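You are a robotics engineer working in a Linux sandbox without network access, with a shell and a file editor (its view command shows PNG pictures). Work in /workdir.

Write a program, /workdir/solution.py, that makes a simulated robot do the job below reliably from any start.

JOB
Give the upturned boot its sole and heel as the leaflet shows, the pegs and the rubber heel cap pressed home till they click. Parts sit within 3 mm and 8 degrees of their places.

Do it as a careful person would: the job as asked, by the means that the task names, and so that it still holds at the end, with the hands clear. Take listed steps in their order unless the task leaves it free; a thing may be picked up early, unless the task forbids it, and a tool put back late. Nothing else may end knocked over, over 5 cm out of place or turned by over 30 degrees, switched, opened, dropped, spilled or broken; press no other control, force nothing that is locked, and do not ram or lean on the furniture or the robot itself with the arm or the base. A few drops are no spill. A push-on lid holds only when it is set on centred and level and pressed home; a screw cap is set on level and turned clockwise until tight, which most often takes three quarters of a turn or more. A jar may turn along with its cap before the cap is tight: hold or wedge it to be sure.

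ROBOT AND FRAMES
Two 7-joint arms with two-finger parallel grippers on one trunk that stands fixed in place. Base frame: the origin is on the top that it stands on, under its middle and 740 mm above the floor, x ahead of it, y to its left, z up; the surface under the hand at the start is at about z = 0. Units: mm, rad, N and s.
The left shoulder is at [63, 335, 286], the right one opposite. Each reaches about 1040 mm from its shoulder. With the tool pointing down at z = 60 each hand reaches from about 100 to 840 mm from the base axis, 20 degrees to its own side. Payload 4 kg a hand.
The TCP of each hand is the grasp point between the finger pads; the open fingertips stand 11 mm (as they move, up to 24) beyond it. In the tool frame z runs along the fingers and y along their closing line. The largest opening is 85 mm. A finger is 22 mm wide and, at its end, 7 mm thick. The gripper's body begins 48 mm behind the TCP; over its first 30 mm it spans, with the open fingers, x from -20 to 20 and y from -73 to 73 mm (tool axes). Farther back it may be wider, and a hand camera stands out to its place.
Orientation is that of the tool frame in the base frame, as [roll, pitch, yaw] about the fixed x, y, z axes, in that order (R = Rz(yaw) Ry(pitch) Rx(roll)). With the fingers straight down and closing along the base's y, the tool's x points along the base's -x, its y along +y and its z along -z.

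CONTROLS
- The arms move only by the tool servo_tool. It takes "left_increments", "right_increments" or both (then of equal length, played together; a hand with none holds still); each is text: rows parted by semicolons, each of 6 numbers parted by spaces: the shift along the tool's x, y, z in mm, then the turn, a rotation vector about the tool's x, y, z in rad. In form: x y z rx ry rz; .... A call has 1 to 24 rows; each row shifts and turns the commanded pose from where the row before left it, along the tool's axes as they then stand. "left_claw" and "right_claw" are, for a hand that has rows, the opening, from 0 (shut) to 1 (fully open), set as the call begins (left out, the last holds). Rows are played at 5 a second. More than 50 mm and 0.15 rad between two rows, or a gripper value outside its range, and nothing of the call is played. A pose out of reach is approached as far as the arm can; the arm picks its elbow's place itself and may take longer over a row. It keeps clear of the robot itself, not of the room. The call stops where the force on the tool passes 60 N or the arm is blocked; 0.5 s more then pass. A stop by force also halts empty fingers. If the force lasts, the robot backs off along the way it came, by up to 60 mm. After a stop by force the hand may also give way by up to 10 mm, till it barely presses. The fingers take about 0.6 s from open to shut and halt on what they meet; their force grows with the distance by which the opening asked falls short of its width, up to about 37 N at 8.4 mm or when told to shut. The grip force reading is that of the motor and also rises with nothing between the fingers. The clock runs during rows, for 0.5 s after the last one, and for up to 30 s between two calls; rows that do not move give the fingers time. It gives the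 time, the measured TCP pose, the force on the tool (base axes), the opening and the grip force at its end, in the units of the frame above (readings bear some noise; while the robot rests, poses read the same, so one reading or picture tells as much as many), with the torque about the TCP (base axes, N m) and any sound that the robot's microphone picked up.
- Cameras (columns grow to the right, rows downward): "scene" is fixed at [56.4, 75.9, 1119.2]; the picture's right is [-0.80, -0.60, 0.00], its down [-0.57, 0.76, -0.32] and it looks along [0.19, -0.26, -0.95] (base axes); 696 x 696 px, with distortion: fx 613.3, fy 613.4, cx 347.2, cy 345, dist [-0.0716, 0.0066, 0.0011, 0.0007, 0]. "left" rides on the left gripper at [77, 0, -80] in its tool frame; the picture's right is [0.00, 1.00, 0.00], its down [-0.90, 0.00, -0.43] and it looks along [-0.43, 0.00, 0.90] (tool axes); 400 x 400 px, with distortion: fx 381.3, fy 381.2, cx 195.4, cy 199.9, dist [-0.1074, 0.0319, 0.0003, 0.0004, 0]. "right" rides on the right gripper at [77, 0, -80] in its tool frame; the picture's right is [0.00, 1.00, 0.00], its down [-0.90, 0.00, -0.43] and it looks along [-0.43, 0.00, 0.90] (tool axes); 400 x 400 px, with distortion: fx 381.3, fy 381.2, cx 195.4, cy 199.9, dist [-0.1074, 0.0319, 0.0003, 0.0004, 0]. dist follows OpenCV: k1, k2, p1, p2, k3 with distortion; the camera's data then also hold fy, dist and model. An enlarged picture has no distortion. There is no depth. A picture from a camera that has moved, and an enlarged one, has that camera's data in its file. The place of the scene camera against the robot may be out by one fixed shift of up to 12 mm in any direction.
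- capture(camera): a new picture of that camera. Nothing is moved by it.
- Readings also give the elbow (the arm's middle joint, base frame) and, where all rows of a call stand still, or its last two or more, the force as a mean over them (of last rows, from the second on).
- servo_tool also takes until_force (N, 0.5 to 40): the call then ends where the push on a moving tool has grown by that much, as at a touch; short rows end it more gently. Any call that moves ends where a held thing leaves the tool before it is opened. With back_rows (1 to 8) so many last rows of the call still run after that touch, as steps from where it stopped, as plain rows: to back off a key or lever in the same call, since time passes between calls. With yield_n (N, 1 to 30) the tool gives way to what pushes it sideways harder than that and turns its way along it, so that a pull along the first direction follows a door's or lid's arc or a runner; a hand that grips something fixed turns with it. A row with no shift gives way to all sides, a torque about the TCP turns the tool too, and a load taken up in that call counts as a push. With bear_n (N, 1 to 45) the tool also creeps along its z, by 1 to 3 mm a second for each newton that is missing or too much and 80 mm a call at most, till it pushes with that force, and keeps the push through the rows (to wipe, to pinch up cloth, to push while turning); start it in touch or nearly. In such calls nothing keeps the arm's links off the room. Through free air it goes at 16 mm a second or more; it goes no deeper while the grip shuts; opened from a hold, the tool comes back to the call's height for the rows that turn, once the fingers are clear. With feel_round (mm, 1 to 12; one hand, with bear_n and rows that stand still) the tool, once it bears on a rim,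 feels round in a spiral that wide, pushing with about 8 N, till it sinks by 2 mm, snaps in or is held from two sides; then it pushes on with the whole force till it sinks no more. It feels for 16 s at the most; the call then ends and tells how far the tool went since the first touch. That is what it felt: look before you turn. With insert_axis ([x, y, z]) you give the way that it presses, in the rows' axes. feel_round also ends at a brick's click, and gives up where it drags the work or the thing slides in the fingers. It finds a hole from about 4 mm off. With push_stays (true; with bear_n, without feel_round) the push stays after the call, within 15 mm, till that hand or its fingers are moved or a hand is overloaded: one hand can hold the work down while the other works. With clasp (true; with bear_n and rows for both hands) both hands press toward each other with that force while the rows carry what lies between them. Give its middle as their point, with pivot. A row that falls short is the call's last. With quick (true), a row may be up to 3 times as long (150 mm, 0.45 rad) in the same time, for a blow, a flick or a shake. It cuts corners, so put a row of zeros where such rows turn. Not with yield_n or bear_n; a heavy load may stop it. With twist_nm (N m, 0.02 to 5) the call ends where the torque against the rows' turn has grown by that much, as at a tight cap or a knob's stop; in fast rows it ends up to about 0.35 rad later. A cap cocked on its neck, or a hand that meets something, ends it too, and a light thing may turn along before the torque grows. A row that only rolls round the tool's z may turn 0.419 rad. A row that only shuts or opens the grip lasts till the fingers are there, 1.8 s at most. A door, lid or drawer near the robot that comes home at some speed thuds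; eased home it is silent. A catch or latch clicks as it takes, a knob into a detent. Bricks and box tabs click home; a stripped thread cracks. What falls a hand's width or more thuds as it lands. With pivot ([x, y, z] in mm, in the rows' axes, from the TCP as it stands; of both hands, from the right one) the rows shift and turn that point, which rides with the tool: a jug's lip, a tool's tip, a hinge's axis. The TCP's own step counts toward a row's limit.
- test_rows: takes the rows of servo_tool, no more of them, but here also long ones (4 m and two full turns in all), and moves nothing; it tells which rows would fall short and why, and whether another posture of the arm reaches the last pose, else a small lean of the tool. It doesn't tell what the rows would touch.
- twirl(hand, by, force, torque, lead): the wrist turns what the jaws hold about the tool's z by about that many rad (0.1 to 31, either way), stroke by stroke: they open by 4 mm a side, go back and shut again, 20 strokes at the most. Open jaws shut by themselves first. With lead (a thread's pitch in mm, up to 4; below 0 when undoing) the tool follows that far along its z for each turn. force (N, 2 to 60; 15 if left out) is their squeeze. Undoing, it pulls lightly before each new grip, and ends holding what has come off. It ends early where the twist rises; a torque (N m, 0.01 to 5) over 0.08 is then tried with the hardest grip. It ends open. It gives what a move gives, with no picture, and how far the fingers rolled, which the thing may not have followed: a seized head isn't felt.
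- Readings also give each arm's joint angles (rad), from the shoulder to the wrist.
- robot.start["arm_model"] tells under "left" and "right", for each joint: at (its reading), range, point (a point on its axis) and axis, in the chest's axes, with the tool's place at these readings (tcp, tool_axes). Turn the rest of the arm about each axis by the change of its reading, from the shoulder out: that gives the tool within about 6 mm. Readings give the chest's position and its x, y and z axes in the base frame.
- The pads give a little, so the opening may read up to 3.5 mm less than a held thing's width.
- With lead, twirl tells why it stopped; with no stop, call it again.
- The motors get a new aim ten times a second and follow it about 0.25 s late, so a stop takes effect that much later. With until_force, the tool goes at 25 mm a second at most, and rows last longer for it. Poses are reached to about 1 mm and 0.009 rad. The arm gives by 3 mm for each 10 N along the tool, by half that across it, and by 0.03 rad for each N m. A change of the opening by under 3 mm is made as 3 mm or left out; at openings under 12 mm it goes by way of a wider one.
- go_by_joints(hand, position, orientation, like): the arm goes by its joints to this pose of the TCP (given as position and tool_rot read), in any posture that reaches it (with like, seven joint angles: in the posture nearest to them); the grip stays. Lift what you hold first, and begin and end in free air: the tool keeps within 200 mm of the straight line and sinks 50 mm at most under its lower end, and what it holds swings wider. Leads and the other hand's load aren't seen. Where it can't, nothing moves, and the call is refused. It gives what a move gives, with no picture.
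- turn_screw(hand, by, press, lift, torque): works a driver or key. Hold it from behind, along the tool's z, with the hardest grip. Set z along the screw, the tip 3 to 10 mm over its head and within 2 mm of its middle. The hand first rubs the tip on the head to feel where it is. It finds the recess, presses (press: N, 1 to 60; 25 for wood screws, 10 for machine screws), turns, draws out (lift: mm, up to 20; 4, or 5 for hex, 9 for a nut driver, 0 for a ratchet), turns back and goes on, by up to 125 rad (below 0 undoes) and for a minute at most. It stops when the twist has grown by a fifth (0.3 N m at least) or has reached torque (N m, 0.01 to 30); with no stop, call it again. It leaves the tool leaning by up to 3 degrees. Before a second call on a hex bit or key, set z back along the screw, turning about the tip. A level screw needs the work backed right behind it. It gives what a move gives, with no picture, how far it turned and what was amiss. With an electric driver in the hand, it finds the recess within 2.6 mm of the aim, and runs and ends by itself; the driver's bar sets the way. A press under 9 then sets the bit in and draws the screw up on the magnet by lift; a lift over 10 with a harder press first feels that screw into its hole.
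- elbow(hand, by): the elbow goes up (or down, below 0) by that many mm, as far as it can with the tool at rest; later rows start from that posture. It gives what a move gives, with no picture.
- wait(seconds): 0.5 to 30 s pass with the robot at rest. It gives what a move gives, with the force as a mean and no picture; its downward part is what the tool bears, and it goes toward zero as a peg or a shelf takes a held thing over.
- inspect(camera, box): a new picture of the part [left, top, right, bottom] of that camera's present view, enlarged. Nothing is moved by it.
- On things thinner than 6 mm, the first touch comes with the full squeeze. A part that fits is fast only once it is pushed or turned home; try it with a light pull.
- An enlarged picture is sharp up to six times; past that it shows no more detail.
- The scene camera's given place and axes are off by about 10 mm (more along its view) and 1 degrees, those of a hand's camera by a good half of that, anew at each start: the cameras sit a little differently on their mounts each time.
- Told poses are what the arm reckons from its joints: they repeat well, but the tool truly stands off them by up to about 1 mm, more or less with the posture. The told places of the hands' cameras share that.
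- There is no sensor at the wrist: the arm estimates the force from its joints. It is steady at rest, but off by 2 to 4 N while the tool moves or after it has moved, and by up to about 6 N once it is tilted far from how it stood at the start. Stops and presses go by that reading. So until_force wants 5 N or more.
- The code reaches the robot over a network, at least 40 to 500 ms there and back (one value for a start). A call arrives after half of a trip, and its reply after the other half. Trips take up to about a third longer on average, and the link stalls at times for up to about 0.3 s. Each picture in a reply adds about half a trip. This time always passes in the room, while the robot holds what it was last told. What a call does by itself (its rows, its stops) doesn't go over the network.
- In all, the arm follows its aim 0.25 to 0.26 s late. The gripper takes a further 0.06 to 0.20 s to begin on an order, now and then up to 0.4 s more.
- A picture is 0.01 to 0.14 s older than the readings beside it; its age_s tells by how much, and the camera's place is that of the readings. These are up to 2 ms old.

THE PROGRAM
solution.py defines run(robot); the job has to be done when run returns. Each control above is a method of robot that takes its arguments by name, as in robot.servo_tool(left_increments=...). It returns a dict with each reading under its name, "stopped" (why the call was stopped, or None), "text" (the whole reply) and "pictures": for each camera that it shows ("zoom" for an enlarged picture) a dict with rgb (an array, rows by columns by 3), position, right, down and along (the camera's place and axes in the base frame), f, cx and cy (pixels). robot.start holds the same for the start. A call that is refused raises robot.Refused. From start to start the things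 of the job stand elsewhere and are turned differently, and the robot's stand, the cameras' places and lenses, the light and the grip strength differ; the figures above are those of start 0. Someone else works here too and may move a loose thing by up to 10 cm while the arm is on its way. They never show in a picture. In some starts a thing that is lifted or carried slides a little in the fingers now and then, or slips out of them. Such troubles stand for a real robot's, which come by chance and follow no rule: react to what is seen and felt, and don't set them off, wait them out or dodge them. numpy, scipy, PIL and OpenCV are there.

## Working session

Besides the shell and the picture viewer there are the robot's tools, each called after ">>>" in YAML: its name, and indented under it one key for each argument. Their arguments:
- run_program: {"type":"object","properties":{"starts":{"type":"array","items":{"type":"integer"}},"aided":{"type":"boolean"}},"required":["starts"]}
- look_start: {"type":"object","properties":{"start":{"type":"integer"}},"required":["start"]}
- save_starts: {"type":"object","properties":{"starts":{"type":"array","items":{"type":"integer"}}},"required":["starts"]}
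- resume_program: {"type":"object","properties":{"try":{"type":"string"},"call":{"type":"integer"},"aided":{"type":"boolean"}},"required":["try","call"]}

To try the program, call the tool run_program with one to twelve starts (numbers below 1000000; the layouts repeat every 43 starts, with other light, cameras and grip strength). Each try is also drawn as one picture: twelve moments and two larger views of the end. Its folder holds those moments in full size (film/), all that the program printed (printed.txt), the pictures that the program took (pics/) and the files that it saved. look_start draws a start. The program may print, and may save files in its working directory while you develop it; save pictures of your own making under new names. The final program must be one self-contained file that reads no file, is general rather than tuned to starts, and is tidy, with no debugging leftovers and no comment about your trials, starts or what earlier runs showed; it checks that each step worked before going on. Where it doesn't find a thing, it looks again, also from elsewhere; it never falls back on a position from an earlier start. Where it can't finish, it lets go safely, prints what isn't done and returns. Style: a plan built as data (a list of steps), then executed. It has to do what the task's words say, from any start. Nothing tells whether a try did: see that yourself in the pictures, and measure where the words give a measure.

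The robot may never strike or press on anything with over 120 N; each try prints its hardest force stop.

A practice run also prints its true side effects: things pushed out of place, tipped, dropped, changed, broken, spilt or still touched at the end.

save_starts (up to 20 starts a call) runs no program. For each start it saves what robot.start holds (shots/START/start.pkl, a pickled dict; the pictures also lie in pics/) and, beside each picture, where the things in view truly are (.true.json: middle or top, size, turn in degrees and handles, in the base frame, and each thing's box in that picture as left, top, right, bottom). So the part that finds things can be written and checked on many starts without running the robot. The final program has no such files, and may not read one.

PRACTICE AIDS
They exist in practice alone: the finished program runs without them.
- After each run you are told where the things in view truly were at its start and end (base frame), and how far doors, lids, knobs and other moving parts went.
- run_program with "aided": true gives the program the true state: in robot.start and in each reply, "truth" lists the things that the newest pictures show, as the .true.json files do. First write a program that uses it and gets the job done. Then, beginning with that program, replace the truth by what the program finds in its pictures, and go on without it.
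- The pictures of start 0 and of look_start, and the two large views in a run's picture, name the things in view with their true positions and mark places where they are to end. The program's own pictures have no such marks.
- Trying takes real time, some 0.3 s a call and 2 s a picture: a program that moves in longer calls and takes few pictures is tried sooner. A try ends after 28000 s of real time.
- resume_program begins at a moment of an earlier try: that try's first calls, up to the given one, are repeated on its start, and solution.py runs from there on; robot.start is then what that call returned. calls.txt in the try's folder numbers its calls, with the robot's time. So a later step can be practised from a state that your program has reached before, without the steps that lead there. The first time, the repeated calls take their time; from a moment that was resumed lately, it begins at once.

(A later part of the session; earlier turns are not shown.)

View /workdir/runs/002_start1/pics/000_scene.png

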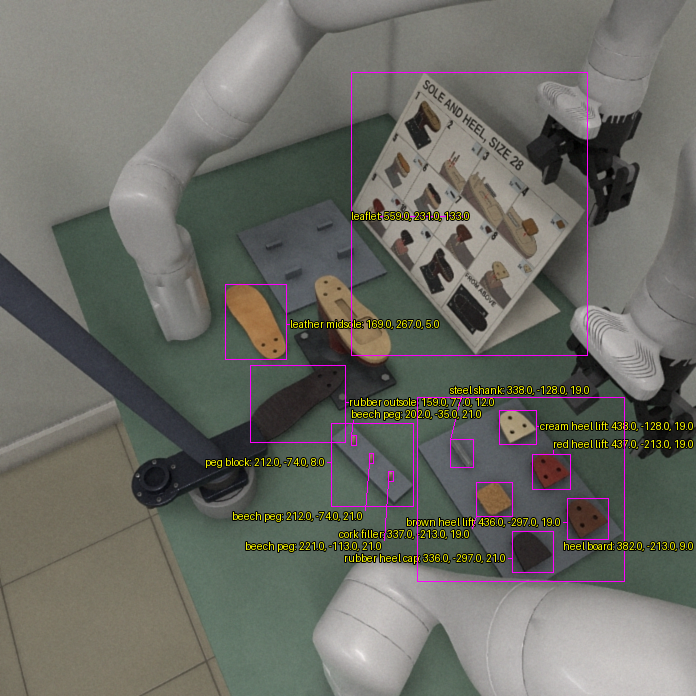

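```bash
cd /workdir; cat > tmp_montage.py <<'E'
import pickle,sys,numpy as np
from PIL import Image, ImageDraw
def mont(ids,cam,out,cols,sz):
    ims=[]
    for i in ids:
        d=pickle.load(open(f'shots/{i}/start.pkl','rb'))
        im=Image.fromarray(d['pictures'][cam]['rgb']).resize((sz,sz),Image.LANCZOS)
        ImageDraw.Draw(im).text((4,4),str(i),fill=(255,0,0))
        ims.append(im)
    rows=(len(ims)+cols-1)//cols
    M=Image.new('RGB',(cols*sz,rows*sz))
    for k,im in enumerate(ims): M.paste(im,((k%cols)*sz,(k//cols)*sz))
    M.save(out)
mont(range(2,8),'scene','pics/m1.png',3,640)
mont(range(8,14),'scene','pics/m2.png',3,640)
mont(range(14,20),'scene','pics/m3.png',3,640)
E
python3 tmp_montage.py
python3 - <<'E'
import json
for i in range(20):
    t=json.load(open(f'shots/{i}/pics/000_scene.true.json'))['things']
    c=json.load(open(f'shots/{i}/pics/000_scene.json'))
    print(i,c['position'],c['f'])
    for x in t:
        print('   ',x['name'],x['centre'],x['size'],x['yaw'],x['tilt'],x['foot_top_z'], {k:v for k,v in x.items() if k not in('name','centre','size','yaw','tilt','foot_top_z','box')})
E
```

```text
0 [56.4, 75.9, 1119.2] 613.3
    leather midsole [363.0, 218.0, 14.0] [186.0, 65.0, 14.0] -173.0 2 [5.0, 23.0] {}
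    rubber outsole [132.0, 94.0, 9.0] [186.0, 65.0, 14.0] -108.0 11 [-9.0, 28.0] {}
    brown heel lift [479.0, -531.0, 19.0] [49.0, 51.0, 4.0] -86.0 0 [17.0, 22.0] {}
    cream heel lift [467.0, -361.0, 19.0] [48.0, 50.0, 4.0] -86.0 0 [17.0, 22.0] {}
    red heel lift [473.0, -447.0, 19.0] [48.0, 48.0, 4.0] -86.0 0 [17.0, 22.0] {}
    steel shank [368.0, -370.0, 19.0] [50.0, 12.0, 4.0] -86.0 0 [17.0, 21.0] {}
    cork filler [374.0, -455.0, 19.0] [42.0, 40.0, 4.0] -86.0 0 [17.0, 21.0] {}
    beech peg [216.0, -394.0, 21.0] [6.0, 6.0, 34.0] -78.0 0 [4.0, 39.0] {}
    beech peg [224.0, -433.0, 21.0] [6.0, 6.0, 34.0] -78.0 0 [4.0, 39.0] {}
    rubber heel cap [380.0, -539.0, 21.0] [47.0, 47.0, 7.0] -86.0 0 [17.0, 24.0] {}
    leaflet [630.0, -61.0, 133.0] [420.0, 193.0, 265.0] -85.0 0 [0.0, 265.0] {}
    heel board [419.0, -451.0, 9.0] [260.0, 190.0, 17.0] -86.0 0 [0.0, 17.0] {}
    peg block [216.0, -394.0, 8.0] [140.0, 40.0, 16.0] -78.0 0 [0.0, 16.0] {}
1 [-28.2, -440.5, 933.4] 648.2
    leather midsole [169.0, 267.0, 5.0] [186.0, 65.0, 14.0] 91.0 2 [-5.0, 16.0] {}
    rubber outsole [159.0, 77.0, 12.0] [186.0, 65.0, 14.0] -169.0 6 [-6.0, 29.0] {}
    brown heel lift [436.0, -297.0, 19.0] [49.0, 51.0, 4.0] -91.0 0 [17.0, 22.0] {}
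    cream heel lift [438.0, -128.0, 19.0] [48.0, 50.0, 4.0] -91.0 0 [17.0, 22.0] {}
    red heel lift [437.0, -213.0, 19.0] [48.0, 48.0, 4.0] -91.0 0 [17.0, 22.0] {}
    steel shank [338.0, -128.0, 19.0] [50.0, 12.0, 4.0] -91.0 0 [17.0, 21.0] {}
    cork filler [337.0, -213.0, 19.0] [42.0, 40.0, 4.0] -91.0 0 [17.0, 21.0] {}
    beech peg [202.0, -35.0, 21.0] [6.0, 6.0, 34.0] -76.0 0 [4.0, 39.0] {}
    beech peg [212.0, -74.0, 21.0] [6.0, 6.0, 34.0] -76.0 0 [4.0, 39.0] {}
    beech peg [221.0, -113.0, 21.0] [6.0, 6.0, 34.0] -76.0 0 [4.0, 39.0] {}
    rubber heel cap [336.0, -297.0, 21.0] [47.0, 47.0, 7.0] -91.0 0 [17.0, 24.0] {}
    heel board [382.0, -213.0, 9.0] [260.0, 190.0, 17.0] -91.0 0 [0.0, 17.0] {}
    leaflet [559.0, 231.0, 133.0] [420.0, 193.0, 265.0] -88.0 0 [0.0, 265.0] {}
    peg block [212.0, -74.0, 8.0] [140.0, 40.0, 16.0] -76.0 0 [0.0, 16.0] {}
2 [14.3, 100.9, 1059.0] 527.3
    leather midsole [176.0, 141.0, 10.0] [186.0, 65.0, 14.0] -127.0 8 [-8.0, 28.0] {}
    rubber outsole [415.0, -115.0, 6.0] [186.0, 65.0, 14.0] -104.0 2 [-5.0, 17.0] {}
    brown heel lift [469.0, -479.0, 19.0] [49.0, 51.0, 4.0] -81.0 0 [17.0, 22.0] {}
    cream heel lift [443.0, -312.0, 19.0] [48.0, 50.0, 4.0] -81.0 0 [17.0, 22.0] {}
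    red heel lift [456.0, -396.0, 19.0] [48.0, 48.0, 4.0] -81.0 0 [17.0, 22.0] {}
    steel shank [345.0, -328.0, 19.0] [50.0, 12.0, 4.0] -81.0 0 [17.0, 21.0] {}
    cork filler [358.0, -412.0, 19.0] [42.0, 40.0, 4.0] -81.0 0 [17.0, 21.0] {}
    rubber heel cap [371.0, -496.0, 21.0] [47.0, 47.0, 7.0] -81.0 0 [17.0, 24.0] {}
    leaflet [647.0, -154.0, 133.0] [420.0, 193.0, 265.0] -89.0 0 [0.0, 265.0] {}
    heel board [402.0, -405.0, 9.0] [260.0, 190.0, 17.0] -81.0 0 [0.0, 17.0] {}
    sole board [314.0, 136.0, 14.0] [230.0, 210.0, 28.0] -92.0 0 [0.0, 28.0] {}
3 [-193.5, -921.8, 1081.2] 866.5
    rubber outsole [205.0, 264.0, 9.0] [186.0, 65.0, 14.0] -58.0 1 [0.0, 17.0] {}
    brown heel lift [412.0, -361.0, 19.0] [49.0, 51.0, 4.0] -92.0 0 [17.0, 22.0] {}
    cream heel lift [418.0, -191.0, 19.0] [48.0, 50.0, 4.0] -92.0 0 [17.0, 22.0] {}
    red heel lift [415.0, -277.0, 19.0] [48.0, 48.0, 4.0] -92.0 0 [17.0, 22.0] {}
    steel shank [319.0, -189.0, 19.0] [50.0, 12.0, 4.0] -92.0 0 [17.0, 21.0] {}
    cork filler [315.0, -274.0, 19.0] [42.0, 40.0, 4.0] -92.0 0 [17.0, 21.0] {}
    beech peg [189.0, -225.0, 21.0] [6.0, 6.0, 34.0] -118.0 0 [4.0, 39.0] {}
    beech peg [170.0, -261.0, 21.0] [6.0, 6.0, 34.0] -118.0 0 [4.0, 39.0] {}
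    beech peg [152.0, -296.0, 21.0] [6.0, 6.0, 34.0] -118.0 0 [4.0, 39.0] {}
    rubber heel cap [312.0, -358.0, 21.0] [47.0, 47.0, 7.0] -92.0 0 [17.0, 24.0] {}
    leaflet [591.0, -38.0, 133.0] [420.0, 193.0, 265.0] -92.0 0 [0.0, 265.0] {}
    heel board [360.0, -275.0, 9.0] [260.0, 190.0, 17.0] -92.0 0 [0.0, 17.0] {}
4 [-14.6, 4.6, 1097.6] 687.8
    leather midsole [236.0, 293.0, 8.0] [186.0, 65.0, 14.0] 1.0 1 [0.0, 16.0] {}
    rubber outsole [409.0, 46.0, 13.0] [186.0, 65.0, 14.0] -3.0 7 [-5.0, 30.0] {}
    brown heel lift [449.0, -350.0, 19.0] [49.0, 51.0, 4.0] -91.0 0 [17.0, 22.0] {}
    cream heel lift [452.0, -181.0, 19.0] [48.0, 50.0, 4.0] -91.0 0 [17.0, 22.0] {}
    red heel lift [451.0, -266.0, 19.0] [48.0, 48.0, 4.0] -91.0 0 [17.0, 22.0] {}
    steel shank [353.0, -180.0, 19.0] [50.0, 12.0, 4.0] -91.0 0 [17.0, 21.0] {}
    cork filler [351.0, -265.0, 19.0] [42.0, 40.0, 4.0] -91.0 0 [17.0, 21.0] {}
    beech peg [156.0, -71.0, 21.0] [6.0, 6.0, 34.0] -113.0 0 [4.0, 39.0] {}
    beech peg [140.0, -108.0, 21.0] [6.0, 6.0, 34.0] -113.0 0 [4.0, 39.0] {}
    beech peg [124.0, -145.0, 21.0] [6.0, 6.0, 34.0] -113.0 0 [4.0, 39.0] {}
    rubber heel cap [349.0, -349.0, 21.0] [47.0, 47.0, 7.0] -91.0 0 [17.0, 24.0] {}
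    leaflet [648.0, 66.0, 133.0] [420.0, 193.0, 265.0] -90.0 0 [0.0, 265.0] {}
    heel board [396.0, -265.0, 9.0] [260.0, 190.0, 17.0] -91.0 0 [0.0, 17.0] {}
5 [61.7, -917.9, 762.0] 645.9
    leather midsole [386.0, 126.0, 23.0] [186.0, 65.0, 14.0] -84.0 26 [-2.0, 49.0] {}
    rubber outsole [165.0, 120.0, 9.0] [186.0, 65.0, 14.0] 109.0 9 [-8.0, 26.0] {}
    brown heel lift [485.0, -513.0, 19.0] [49.0, 51.0, 4.0] -89.0 0 [17.0, 22.0] {}
    cream heel lift [482.0, -343.0, 19.0] [48.0, 50.0, 4.0] -89.0 0 [17.0, 22.0] {}
    red heel lift [483.0, -428.0, 19.0] [48.0, 48.0, 4.0] -89.0 0 [17.0, 22.0] {}
    steel shank [383.0, -346.0, 19.0] [50.0, 12.0, 4.0] -89.0 0 [17.0, 21.0] {}
    cork filler [384.0, -431.0, 19.0] [42.0, 40.0, 4.0] -89.0 0 [17.0, 21.0] {}
    beech peg [158.0, -220.0, 21.0] [6.0, 6.0, 34.0] -59.0 0 [4.0, 39.0] {}
    beech peg [179.0, -254.0, 21.0] [6.0, 6.0, 34.0] -59.0 0 [4.0, 39.0] {}
    beech peg [200.0, -288.0, 21.0] [6.0, 6.0, 34.0] -59.0 0 [4.0, 39.0] {}
    rubber heel cap [385.0, -515.0, 21.0] [47.0, 47.0, 7.0] -89.0 0 [17.0, 24.0] {}
    leaflet [582.0, -39.0, 133.0] [420.0, 193.0, 265.0] -85.0 0 [0.0, 265.0] {}
    heel board [429.0, -430.0, 9.0] [260.0, 190.0, 17.0] -89.0 0 [0.0, 17.0] {}
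6 [41.3, -33.8, 1098.6] 522.9
    leather midsole [217.0, 366.0, 16.0] [186.0, 65.0, 14.0] -177.0 11 [-8.0, 41.0] {}
    rubber outsole [148.0, 162.0, 6.0] [186.0, 65.0, 14.0] -38.0 2 [-5.0, 17.0] {}
    brown heel lift [443.0, -331.0, 19.0] [49.0, 51.0, 4.0] -88.0 0 [17.0, 22.0] {}
    cream heel lift [438.0, -161.0, 19.0] [48.0, 50.0, 4.0] -88.0 0 [17.0, 22.0] {}
    red heel lift [441.0, -246.0, 19.0] [48.0, 48.0, 4.0] -88.0 0 [17.0, 22.0] {}
    steel shank [339.0, -165.0, 19.0] [50.0, 12.0, 4.0] -88.0 0 [17.0, 21.0] {}
    cork filler [341.0, -250.0, 19.0] [42.0, 40.0, 4.0] -88.0 0 [17.0, 21.0] {}
    rubber heel cap [343.0, -334.0, 21.0] [47.0, 47.0, 7.0] -88.0 0 [17.0, 24.0] {}
    leaflet [636.0, 45.0, 133.0] [420.0, 193.0, 265.0] -94.0 0 [0.0, 265.0] {}
    heel board [386.0, -249.0, 9.0] [260.0, 190.0, 17.0] -88.0 0 [0.0, 17.0] {}
    peg block [214.0, -156.0, 8.0] [140.0, 40.0, 16.0] -73.0 0 [0.0, 16.0] {}
7 [-116.6, -269.4, 1040.2] 622.2
    leather midsole [187.0, 153.0, 9.0] [186.0, 65.0, 14.0] -152.0 1 [0.0, 18.0] {}
    rubber outsole [-169.0, 74.0, 11.0] [186.0, 65.0, 14.0] -152.0 6 [-6.0, 29.0] {}
    brown heel lift [460.0, -108.0, 19.0] [49.0, 51.0, 4.0] -42.0 0 [17.0, 22.0] {}
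    cream heel lift [333.0, 4.0, 19.0] [48.0, 50.0, 4.0] -42.0 0 [17.0, 22.0] {}
    red heel lift [397.0, -52.0, 19.0] [48.0, 48.0, 4.0] -42.0 0 [17.0, 22.0] {}
    steel shank [268.0, -71.0, 19.0] [50.0, 12.0, 4.0] -42.0 0 [17.0, 21.0] {}
    cork filler [332.0, -127.0, 19.0] [42.0, 40.0, 4.0] -42.0 0 [17.0, 21.0] {}
    beech peg [72.0, -124.0, 21.0] [6.0, 6.0, 34.0] -33.0 0 [4.0, 39.0] {}
    beech peg [106.0, -145.0, 21.0] [6.0, 6.0, 34.0] -33.0 0 [4.0, 39.0] {}
    beech peg [139.0, -167.0, 21.0] [6.0, 6.0, 34.0] -33.0 0 [4.0, 39.0] {}
    rubber heel cap [395.0, -184.0, 21.0] [47.0, 47.0, 7.0] -42.0 0 [17.0, 24.0] {}
    heel board [362.0, -94.0, 9.0] [260.0, 190.0, 17.0] -42.0 0 [0.0, 17.0] {}
    leaflet [354.0, 272.0, 133.0] [420.0, 193.0, 265.0] -45.0 0 [0.0, 265.0] {}
8 [-122.9, -160.5, 1068.5] 701.0
    leather midsole [457.0, 17.0, 5.0] [186.0, 65.0, 14.0] -106.0 2 [-5.0, 16.0] {}
    rubber outsole [141.0, 207.0, 18.0] [186.0, 65.0, 14.0] 11.0 11 [-3.0, 39.0] {}
    brown heel lift [453.0, -408.0, 19.0] [49.0, 51.0, 4.0] -95.0 0 [17.0, 22.0] {}
    cream heel lift [469.0, -239.0, 19.0] [48.0, 50.0, 4.0] -95.0 0 [17.0, 22.0] {}
    red heel lift [461.0, -324.0, 19.0] [48.0, 48.0, 4.0] -95.0 0 [17.0, 22.0] {}
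    steel shank [370.0, -231.0, 19.0] [50.0, 12.0, 4.0] -95.0 0 [17.0, 21.0] {}
    cork filler [362.0, -316.0, 19.0] [42.0, 40.0, 4.0] -95.0 0 [17.0, 21.0] {}
    beech peg [134.0, -110.0, 21.0] [6.0, 6.0, 34.0] -91.0 0 [4.0, 39.0] {}
    beech peg [133.0, -150.0, 21.0] [6.0, 6.0, 34.0] -91.0 0 [4.0, 39.0] {}
    beech peg [132.0, -190.0, 21.0] [6.0, 6.0, 34.0] -91.0 0 [4.0, 39.0] {}
    rubber heel cap [353.0, -400.0, 21.0] [47.0, 47.0, 7.0] -95.0 0 [17.0, 24.0] {}
    leaflet [645.0, 13.0, 133.0] [420.0, 193.0, 265.0] -92.0 0 [0.0, 265.0] {}
    heel board [407.0, -320.0, 9.0] [260.0, 190.0, 17.0] -95.0 0 [0.0, 17.0] {}
    peg block [133.0, -150.0, 8.0] [140.0, 40.0, 16.0] -91.0 0 [0.0, 16.0] {}
9 [-41.5, 33.6, 1103.8] 693.1
    leather midsole [403.0, 426.0, 25.0] [186.0, 65.0, 14.0] -105.0 0 [18.0, 32.0] {}
    rubber outsole [210.0, 483.0, 9.0] [186.0, 65.0, 14.0] -23.0 1 [0.0, 17.0] {}
    brown heel lift [477.0, -171.0, 19.0] [49.0, 51.0, 4.0] -84.0 0 [17.0, 22.0] {}
    cream heel lift [461.0, -2.0, 19.0] [48.0, 50.0, 4.0] -84.0 0 [17.0, 22.0] {}
    red heel lift [469.0, -87.0, 19.0] [48.0, 48.0, 4.0] -84.0 0 [17.0, 22.0] {}
    steel shank [362.0, -13.0, 19.0] [50.0, 12.0, 4.0] -84.0 0 [17.0, 21.0] {}
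    cork filler [370.0, -97.0, 19.0] [42.0, 40.0, 4.0] -84.0 0 [17.0, 21.0] {}
    beech peg [133.0, -7.0, 21.0] [6.0, 6.0, 34.0] -53.0 0 [4.0, 39.0] {}
    beech peg [157.0, -39.0, 21.0] [6.0, 6.0, 34.0] -53.0 0 [4.0, 39.0] {}
    beech peg [181.0, -71.0, 21.0] [6.0, 6.0, 34.0] -53.0 0 [4.0, 39.0] {}
    rubber heel cap [378.0, -182.0, 21.0] [47.0, 47.0, 7.0] -84.0 0 [17.0, 24.0] {}
    heel board [415.0, -93.0, 9.0] [260.0, 190.0, 17.0] -84.0 0 [0.0, 17.0] {}
    leaflet [646.0, 187.0, 133.0] [420.0, 193.0, 265.0] -89.0 0 [0.0, 265.0] {}
    peg block [157.0, -39.0, 8.0] [140.0, 40.0, 16.0] -53.0 0 [0.0, 16.0] {}
10 [-126.3, -419.9, 887.9] 695.5
    leather midsole [298.0, 253.0, 5.0] [186.0, 65.0, 14.0] -6.0 2 [-5.0, 16.0] {}
    rubber outsole [216.0, 486.0, 15.0] [186.0, 65.0, 14.0] -94.0 1 [7.0, 24.0] {}
    brown heel lift [429.0, -189.0, 19.0] [49.0, 51.0, 4.0] -84.0 0 [17.0, 22.0] {}
    cream heel lift [411.0, -21.0, 19.0] [48.0, 50.0, 4.0] -84.0 0 [17.0, 22.0] {}
    red heel lift [420.0, -106.0, 19.0] [48.0, 48.0, 4.0] -84.0 0 [17.0, 22.0] {}
    steel shank [312.0, -33.0, 19.0] [50.0, 12.0, 4.0] -84.0 0 [17.0, 21.0] {}
    cork filler [321.0, -117.0, 19.0] [42.0, 40.0, 4.0] -84.0 0 [17.0, 21.0] {}
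    beech peg [141.0, 20.0, 21.0] [6.0, 6.0, 34.0] -112.0 0 [4.0, 39.0] {}
    beech peg [126.0, -17.0, 21.0] [6.0, 6.0, 34.0] -112.0 0 [4.0, 39.0] {}
    beech peg [111.0, -54.0, 21.0] [6.0, 6.0, 34.0] -112.0 0 [4.0, 39.0] {}
    rubber heel cap [330.0, -201.0, 21.0] [47.0, 47.0, 7.0] -84.0 0 [17.0, 24.0] {}
    leaflet [589.0, 158.0, 133.0] [420.0, 193.0, 265.0] -90.0 0 [0.0, 265.0] {}
    heel board [366.0, -112.0, 9.0] [260.0, 190.0, 17.0] -84.0 0 [0.0, 17.0] {}
    peg block [126.0, -17.0, 8.0] [140.0, 40.0, 16.0] -112.0 0 [0.0, 16.0] {}
11 [-8.5, 26.8, 1201.1] 636.9
    leather midsole [295.0, 413.0, 15.0] [186.0, 65.0, 14.0] -80.0 1 [8.0, 23.0] {}
    rubber outsole [315.0, 176.0, 18.0] [186.0, 65.0, 14.0] 94.0 9 [-1.0, 37.0] {}
    brown heel lift [403.0, -287.0, 19.0] [49.0, 51.0, 4.0] -88.0 0 [17.0, 22.0] {}
    cream heel lift [395.0, -118.0, 19.0] [48.0, 50.0, 4.0] -88.0 0 [17.0, 22.0] {}
    red heel lift [399.0, -203.0, 19.0] [48.0, 48.0, 4.0] -88.0 0 [17.0, 22.0] {}
    steel shank [296.0, -123.0, 19.0] [50.0, 12.0, 4.0] -88.0 0 [17.0, 21.0] {}
    cork filler [299.0, -208.0, 19.0] [42.0, 40.0, 4.0] -88.0 0 [17.0, 21.0] {}
    rubber heel cap [303.0, -293.0, 21.0] [47.0, 47.0, 7.0] -88.0 0 [17.0, 24.0] {}
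    leaflet [567.0, 85.0, 133.0] [420.0, 193.0, 265.0] -90.0 0 [0.0, 265.0] {}
    heel board [344.0, -206.0, 9.0] [260.0, 190.0, 17.0] -88.0 0 [0.0, 17.0] {}
12 [-824.2, -1795.2, 809.5] 866.5
    leather midsole [259.0, 388.0, 15.0] [186.0, 65.0, 14.0] -167.0 0 [8.0, 22.0] {}
    rubber outsole [236.0, 231.0, 24.0] [186.0, 65.0, 14.0] 121.0 4 [9.0, 38.0] {}
    brown heel lift [459.0, -329.0, 19.0] [49.0, 51.0, 4.0] -88.0 0 [17.0, 22.0] {}
    cream heel lift [454.0, -159.0, 19.0] [48.0, 50.0, 4.0] -88.0 0 [17.0, 22.0] {}
    red heel lift [457.0, -245.0, 19.0] [48.0, 48.0, 4.0] -88.0 0 [17.0, 22.0] {}
    steel shank [355.0, -163.0, 19.0] [50.0, 12.0, 4.0] -88.0 0 [17.0, 21.0] {}
    cork filler [357.0, -248.0, 19.0] [42.0, 40.0, 4.0] -88.0 0 [17.0, 21.0] {}
    rubber heel cap [359.0, -333.0, 21.0] [47.0, 47.0, 7.0] -88.0 0 [17.0, 24.0] {}
    leaflet [633.0, 100.0, 133.0] [420.0, 193.0, 265.0] -89.0 0 [0.0, 265.0] {}
    heel board [402.0, -247.0, 9.0] [260.0, 190.0, 17.0] -88.0 0 [0.0, 17.0] {}
13 [-175.5, -132.1, 1134.9] 786.3
    leather midsole [143.0, 114.0, 7.0] [186.0, 65.0, 14.0] 12.0 1 [0.0, 15.0] {}
    rubber outsole [370.0, 113.0, 14.0] [186.0, 65.0, 14.0] 51.0 4 [1.0, 27.0] {}
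    brown heel lift [411.0, -382.0, 19.0] [49.0, 51.0, 4.0] -86.0 0 [17.0, 22.0] {}
    cream heel lift [399.0, -213.0, 19.0] [48.0, 50.0, 4.0] -86.0 0 [17.0, 22.0] {}
    red heel lift [405.0, -298.0, 19.0] [48.0, 48.0, 4.0] -86.0 0 [17.0, 22.0] {}
    steel shank [300.0, -220.0, 19.0] [50.0, 12.0, 4.0] -86.0 0 [17.0, 21.0] {}
    cork filler [306.0, -305.0, 19.0] [42.0, 40.0, 4.0] -86.0 0 [17.0, 21.0] {}
    beech peg [76.0, -158.0, 21.0] [6.0, 6.0, 34.0] -74.0 0 [4.0, 39.0] {}
    beech peg [86.0, -197.0, 21.0] [6.0, 6.0, 34.0] -74.0 0 [4.0, 39.0] {}
    beech peg [97.0, -235.0, 21.0] [6.0, 6.0, 34.0] -74.0 0 [4.0, 39.0] {}
    rubber heel cap [311.0, -390.0, 21.0] [47.0, 47.0, 7.0] -86.0 0 [17.0, 24.0] {}
    leaflet [591.0, 88.0, 133.0] [420.0, 193.0, 265.0] -90.0 0 [0.0, 265.0] {}
    heel board [351.0, -302.0, 9.0] [260.0, 190.0, 17.0] -86.0 0 [0.0, 17.0] {}
    spindle [346.0, -856.0, 24.0] [240.0, 26.0, 26.0] -90.0 9 [9.0, 39.0] {}
14 [-83.7, -4.0, 1083.9] 658.3
    leather midsole [369.0, 301.0, 11.0] [186.0, 65.0, 14.0] 97.0 6 [-6.0, 28.0] {}
    rubber outsole [99.0, 146.0, 7.0] [186.0, 65.0, 14.0] -38.0 1 [-1.0, 15.0] {}
    brown heel lift [402.0, -380.0, 19.0] [49.0, 51.0, 4.0] -92.0 0 [17.0, 22.0] {}
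    cream heel lift [409.0, -211.0, 19.0] [48.0, 50.0, 4.0] -92.0 0 [17.0, 22.0] {}
    red heel lift [406.0, -296.0, 19.0] [48.0, 48.0, 4.0] -92.0 0 [17.0, 22.0] {}
    steel shank [310.0, -208.0, 19.0] [50.0, 12.0, 4.0] -92.0 0 [17.0, 21.0] {}
    cork filler [306.0, -293.0, 19.0] [42.0, 40.0, 4.0] -92.0 0 [17.0, 21.0] {}
    beech peg [205.0, -214.0, 21.0] [6.0, 6.0, 34.0] -105.0 0 [4.0, 39.0] {}
    beech peg [194.0, -253.0, 21.0] [6.0, 6.0, 34.0] -105.0 0 [4.0, 39.0] {}
    beech peg [184.0, -291.0, 21.0] [6.0, 6.0, 34.0] -105.0 0 [4.0, 39.0] {}
    rubber heel cap [302.0, -377.0, 21.0] [47.0, 47.0, 7.0] -92.0 0 [17.0, 24.0] {}
    leaflet [571.0, 81.0, 133.0] [420.0, 193.0, 265.0] -94.0 0 [0.0, 265.0] {}
    heel board [351.0, -295.0, 9.0] [260.0, 190.0, 17.0] -92.0 0 [0.0, 17.0] {}
15 [-7.7, -172.9, 1048.6] 638.0
    leather midsole [181.0, 183.0, 5.0] [186.0, 65.0, 14.0] 86.0 2 [-5.0, 16.0] {}
    rubber outsole [192.0, 433.0, 12.0] [186.0, 65.0, 14.0] -9.0 9 [-2.0, 26.0] {}
    brown heel lift [450.0, -238.0, 19.0] [49.0, 51.0, 4.0] -92.0 0 [17.0, 22.0] {}
    cream heel lift [456.0, -69.0, 19.0] [48.0, 50.0, 4.0] -92.0 0 [17.0, 22.0] {}
    red heel lift [453.0, -154.0, 19.0] [48.0, 48.0, 4.0] -92.0 0 [17.0, 22.0] {}
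    steel shank [357.0, -66.0, 19.0] [50.0, 12.0, 4.0] -92.0 0 [17.0, 21.0] {}
    cork filler [354.0, -151.0, 19.0] [42.0, 40.0, 4.0] -92.0 0 [17.0, 21.0] {}
    beech peg [251.0, -26.0, 21.0] [6.0, 6.0, 34.0] -111.0 0 [4.0, 39.0] {}
    beech peg [237.0, -64.0, 21.0] [6.0, 6.0, 34.0] -111.0 0 [4.0, 39.0] {}
    beech peg [223.0, -101.0, 21.0] [6.0, 6.0, 34.0] -111.0 0 [4.0, 39.0] {}
    rubber heel cap [350.0, -236.0, 21.0] [47.0, 47.0, 7.0] -92.0 0 [17.0, 24.0] {}
    leaflet [624.0, 224.0, 133.0] [420.0, 193.0, 265.0] -84.0 0 [0.0, 265.0] {}
    heel board [399.0, -153.0, 9.0] [260.0, 190.0, 17.0] -92.0 0 [0.0, 17.0] {}
16 [-196.6, -73.3, 1377.1] 866.5
    leather midsole [380.0, 228.0, 11.0] [186.0, 65.0, 14.0] -166.0 7 [-7.0, 29.0] {}
    rubber outsole [147.0, 129.0, 6.0] [186.0, 65.0, 14.0] -95.0 2 [-5.0, 17.0] {}
    brown heel lift [407.0, -281.0, 19.0] [49.0, 51.0, 4.0] -97.0 0 [17.0, 22.0] {}
    cream heel lift [428.0, -113.0, 19.0] [48.0, 50.0, 4.0] -97.0 0 [17.0, 22.0] {}
    red heel lift [417.0, -198.0, 19.0] [48.0, 48.0, 4.0] -97.0 0 [17.0, 22.0] {}
    steel shank [329.0, -102.0, 19.0] [50.0, 12.0, 4.0] -97.0 0 [17.0, 21.0] {}
    cork filler [319.0, -186.0, 19.0] [42.0, 40.0, 4.0] -97.0 0 [17.0, 21.0] {}
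    beech peg [99.0, -39.0, 21.0] [6.0, 6.0, 34.0] -79.0 0 [4.0, 39.0] {}
    beech peg [107.0, -78.0, 21.0] [6.0, 6.0, 34.0] -79.0 0 [4.0, 39.0] {}
    beech peg [114.0, -117.0, 21.0] [6.0, 6.0, 34.0] -79.0 0 [4.0, 39.0] {}
    rubber heel cap [308.0, -270.0, 21.0] [47.0, 47.0, 7.0] -97.0 0 [17.0, 24.0] {}
    leaflet [591.0, 67.0, 133.0] [420.0, 193.0, 265.0] -90.0 0 [0.0, 265.0] {}
    heel board [363.0, -192.0, 9.0] [260.0, 190.0, 17.0] -97.0 0 [0.0, 17.0] {}
17 [19.0, -139.6, 1158.7] 692.6
    leather midsole [174.0, 90.0, 5.0] [186.0, 65.0, 14.0] -56.0 2 [-5.0, 16.0] {}
    rubber outsole [292.0, 308.0, 12.0] [186.0, 65.0, 14.0] 52.0 4 [-1.0, 26.0] {}
    brown heel lift [465.0, -338.0, 19.0] [49.0, 51.0, 4.0] -93.0 0 [17.0, 22.0] {}
    cream heel lift [473.0, -169.0, 19.0] [48.0, 50.0, 4.0] -93.0 0 [17.0, 22.0] {}
    red heel lift [469.0, -254.0, 19.0] [48.0, 48.0, 4.0] -93.0 0 [17.0, 22.0] {}
    steel shank [373.0, -165.0, 19.0] [50.0, 12.0, 4.0] -93.0 0 [17.0, 21.0] {}
    cork filler [369.0, -250.0, 19.0] [42.0, 40.0, 4.0] -93.0 0 [17.0, 21.0] {}
    beech peg [240.0, -117.0, 21.0] [6.0, 6.0, 34.0] -87.0 0 [4.0, 39.0] {}
    beech peg [242.0, -157.0, 21.0] [6.0, 6.0, 34.0] -87.0 0 [4.0, 39.0] {}
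    beech peg [244.0, -197.0, 21.0] [6.0, 6.0, 34.0] -87.0 0 [4.0, 39.0] {}
    rubber heel cap [365.0, -335.0, 21.0] [47.0, 47.0, 7.0] -93.0 0 [17.0, 24.0] {}
    leaflet [641.0, 67.0, 133.0] [420.0, 193.0, 265.0] -90.0 0 [0.0, 265.0] {}
    spindle [396.0, -806.0, 24.0] [240.0, 26.0, 26.0] -90.0 9 [9.0, 39.0] {}
18 [94.5, -23.3, 1054.0] 716.0
    leather midsole [481.0, 111.0, 8.0] [186.0, 65.0, 14.0] 97.0 1 [0.0, 16.0] {}
    rubber outsole [286.0, 159.0, 9.0] [186.0, 65.0, 14.0] 1.0 1 [0.0, 17.0] {}
    brown heel lift [474.0, -370.0, 19.0] [49.0, 51.0, 4.0] -90.0 0 [17.0, 22.0] {}
    cream heel lift [472.0, -200.0, 19.0] [48.0, 50.0, 4.0] -90.0 0 [17.0, 22.0] {}
    red heel lift [473.0, -286.0, 19.0] [48.0, 48.0, 4.0] -90.0 0 [17.0, 22.0] {}
    steel shank [373.0, -202.0, 19.0] [50.0, 12.0, 4.0] -90.0 0 [17.0, 21.0] {}
    cork filler [374.0, -287.0, 19.0] [42.0, 40.0, 4.0] -90.0 0 [17.0, 21.0] {}
    beech peg [275.0, -150.0, 21.0] [6.0, 6.0, 34.0] -103.0 0 [4.0, 39.0] {}
    beech peg [265.0, -189.0, 21.0] [6.0, 6.0, 34.0] -103.0 0 [4.0, 39.0] {}
    beech peg [256.0, -228.0, 21.0] [6.0, 6.0, 34.0] -103.0 0 [4.0, 39.0] {}
    rubber heel cap [374.0, -372.0, 21.0] [47.0, 47.0, 7.0] -90.0 0 [17.0, 24.0] {}
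    leaflet [641.0, -8.0, 133.0] [420.0, 193.0, 265.0] -91.0 0 [0.0, 265.0] {}
    heel board [419.0, -287.0, 9.0] [260.0, 190.0, 17.0] -90.0 0 [0.0, 17.0] {}
19 [-44.7, -2.0, 1143.4] 744.6
    leather midsole [390.0, 465.0, 13.0] [186.0, 65.0, 14.0] -128.0 4 [0.0, 25.0] {}
    rubber outsole [243.0, 236.0, 15.0] [186.0, 65.0, 14.0] 101.0 18 [-4.0, 34.0] {}
    brown heel lift [450.0, -264.0, 19.0] [49.0, 51.0, 4.0] -96.0 0 [17.0, 22.0] {}
    cream heel lift [468.0, -95.0, 19.0] [48.0, 50.0, 4.0] -96.0 0 [17.0, 22.0] {}
    red heel lift [459.0, -180.0, 19.0] [48.0, 48.0, 4.0] -96.0 0 [17.0, 22.0] {}
    steel shank [369.0, -85.0, 19.0] [50.0, 12.0, 4.0] -96.0 0 [17.0, 21.0] {}
    cork filler [360.0, -170.0, 19.0] [42.0, 40.0, 4.0] -96.0 0 [17.0, 21.0] {}
    beech peg [136.0, -11.0, 21.0] [6.0, 6.0, 34.0] -63.0 0 [4.0, 39.0] {}
    beech peg [155.0, -47.0, 21.0] [6.0, 6.0, 34.0] -63.0 0 [4.0, 39.0] {}
    beech peg [173.0, -83.0, 21.0] [6.0, 6.0, 34.0] -63.0 0 [4.0, 39.0] {}
    rubber heel cap [350.0, -254.0, 21.0] [47.0, 47.0, 7.0] -96.0 0 [17.0, 24.0] {}
    leaflet [633.0, 202.0, 133.0] [420.0, 193.0, 265.0] -90.0 0 [0.0, 265.0] {}
    heel board [404.0, -175.0, 9.0] [260.0, 190.0, 17.0] -96.0 0 [0.0, 17.0] {}
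    sole board [316.0, 359.0, 14.0] [230.0, 210.0, 28.0] -71.0 0 [0.0, 28.0] {}
```

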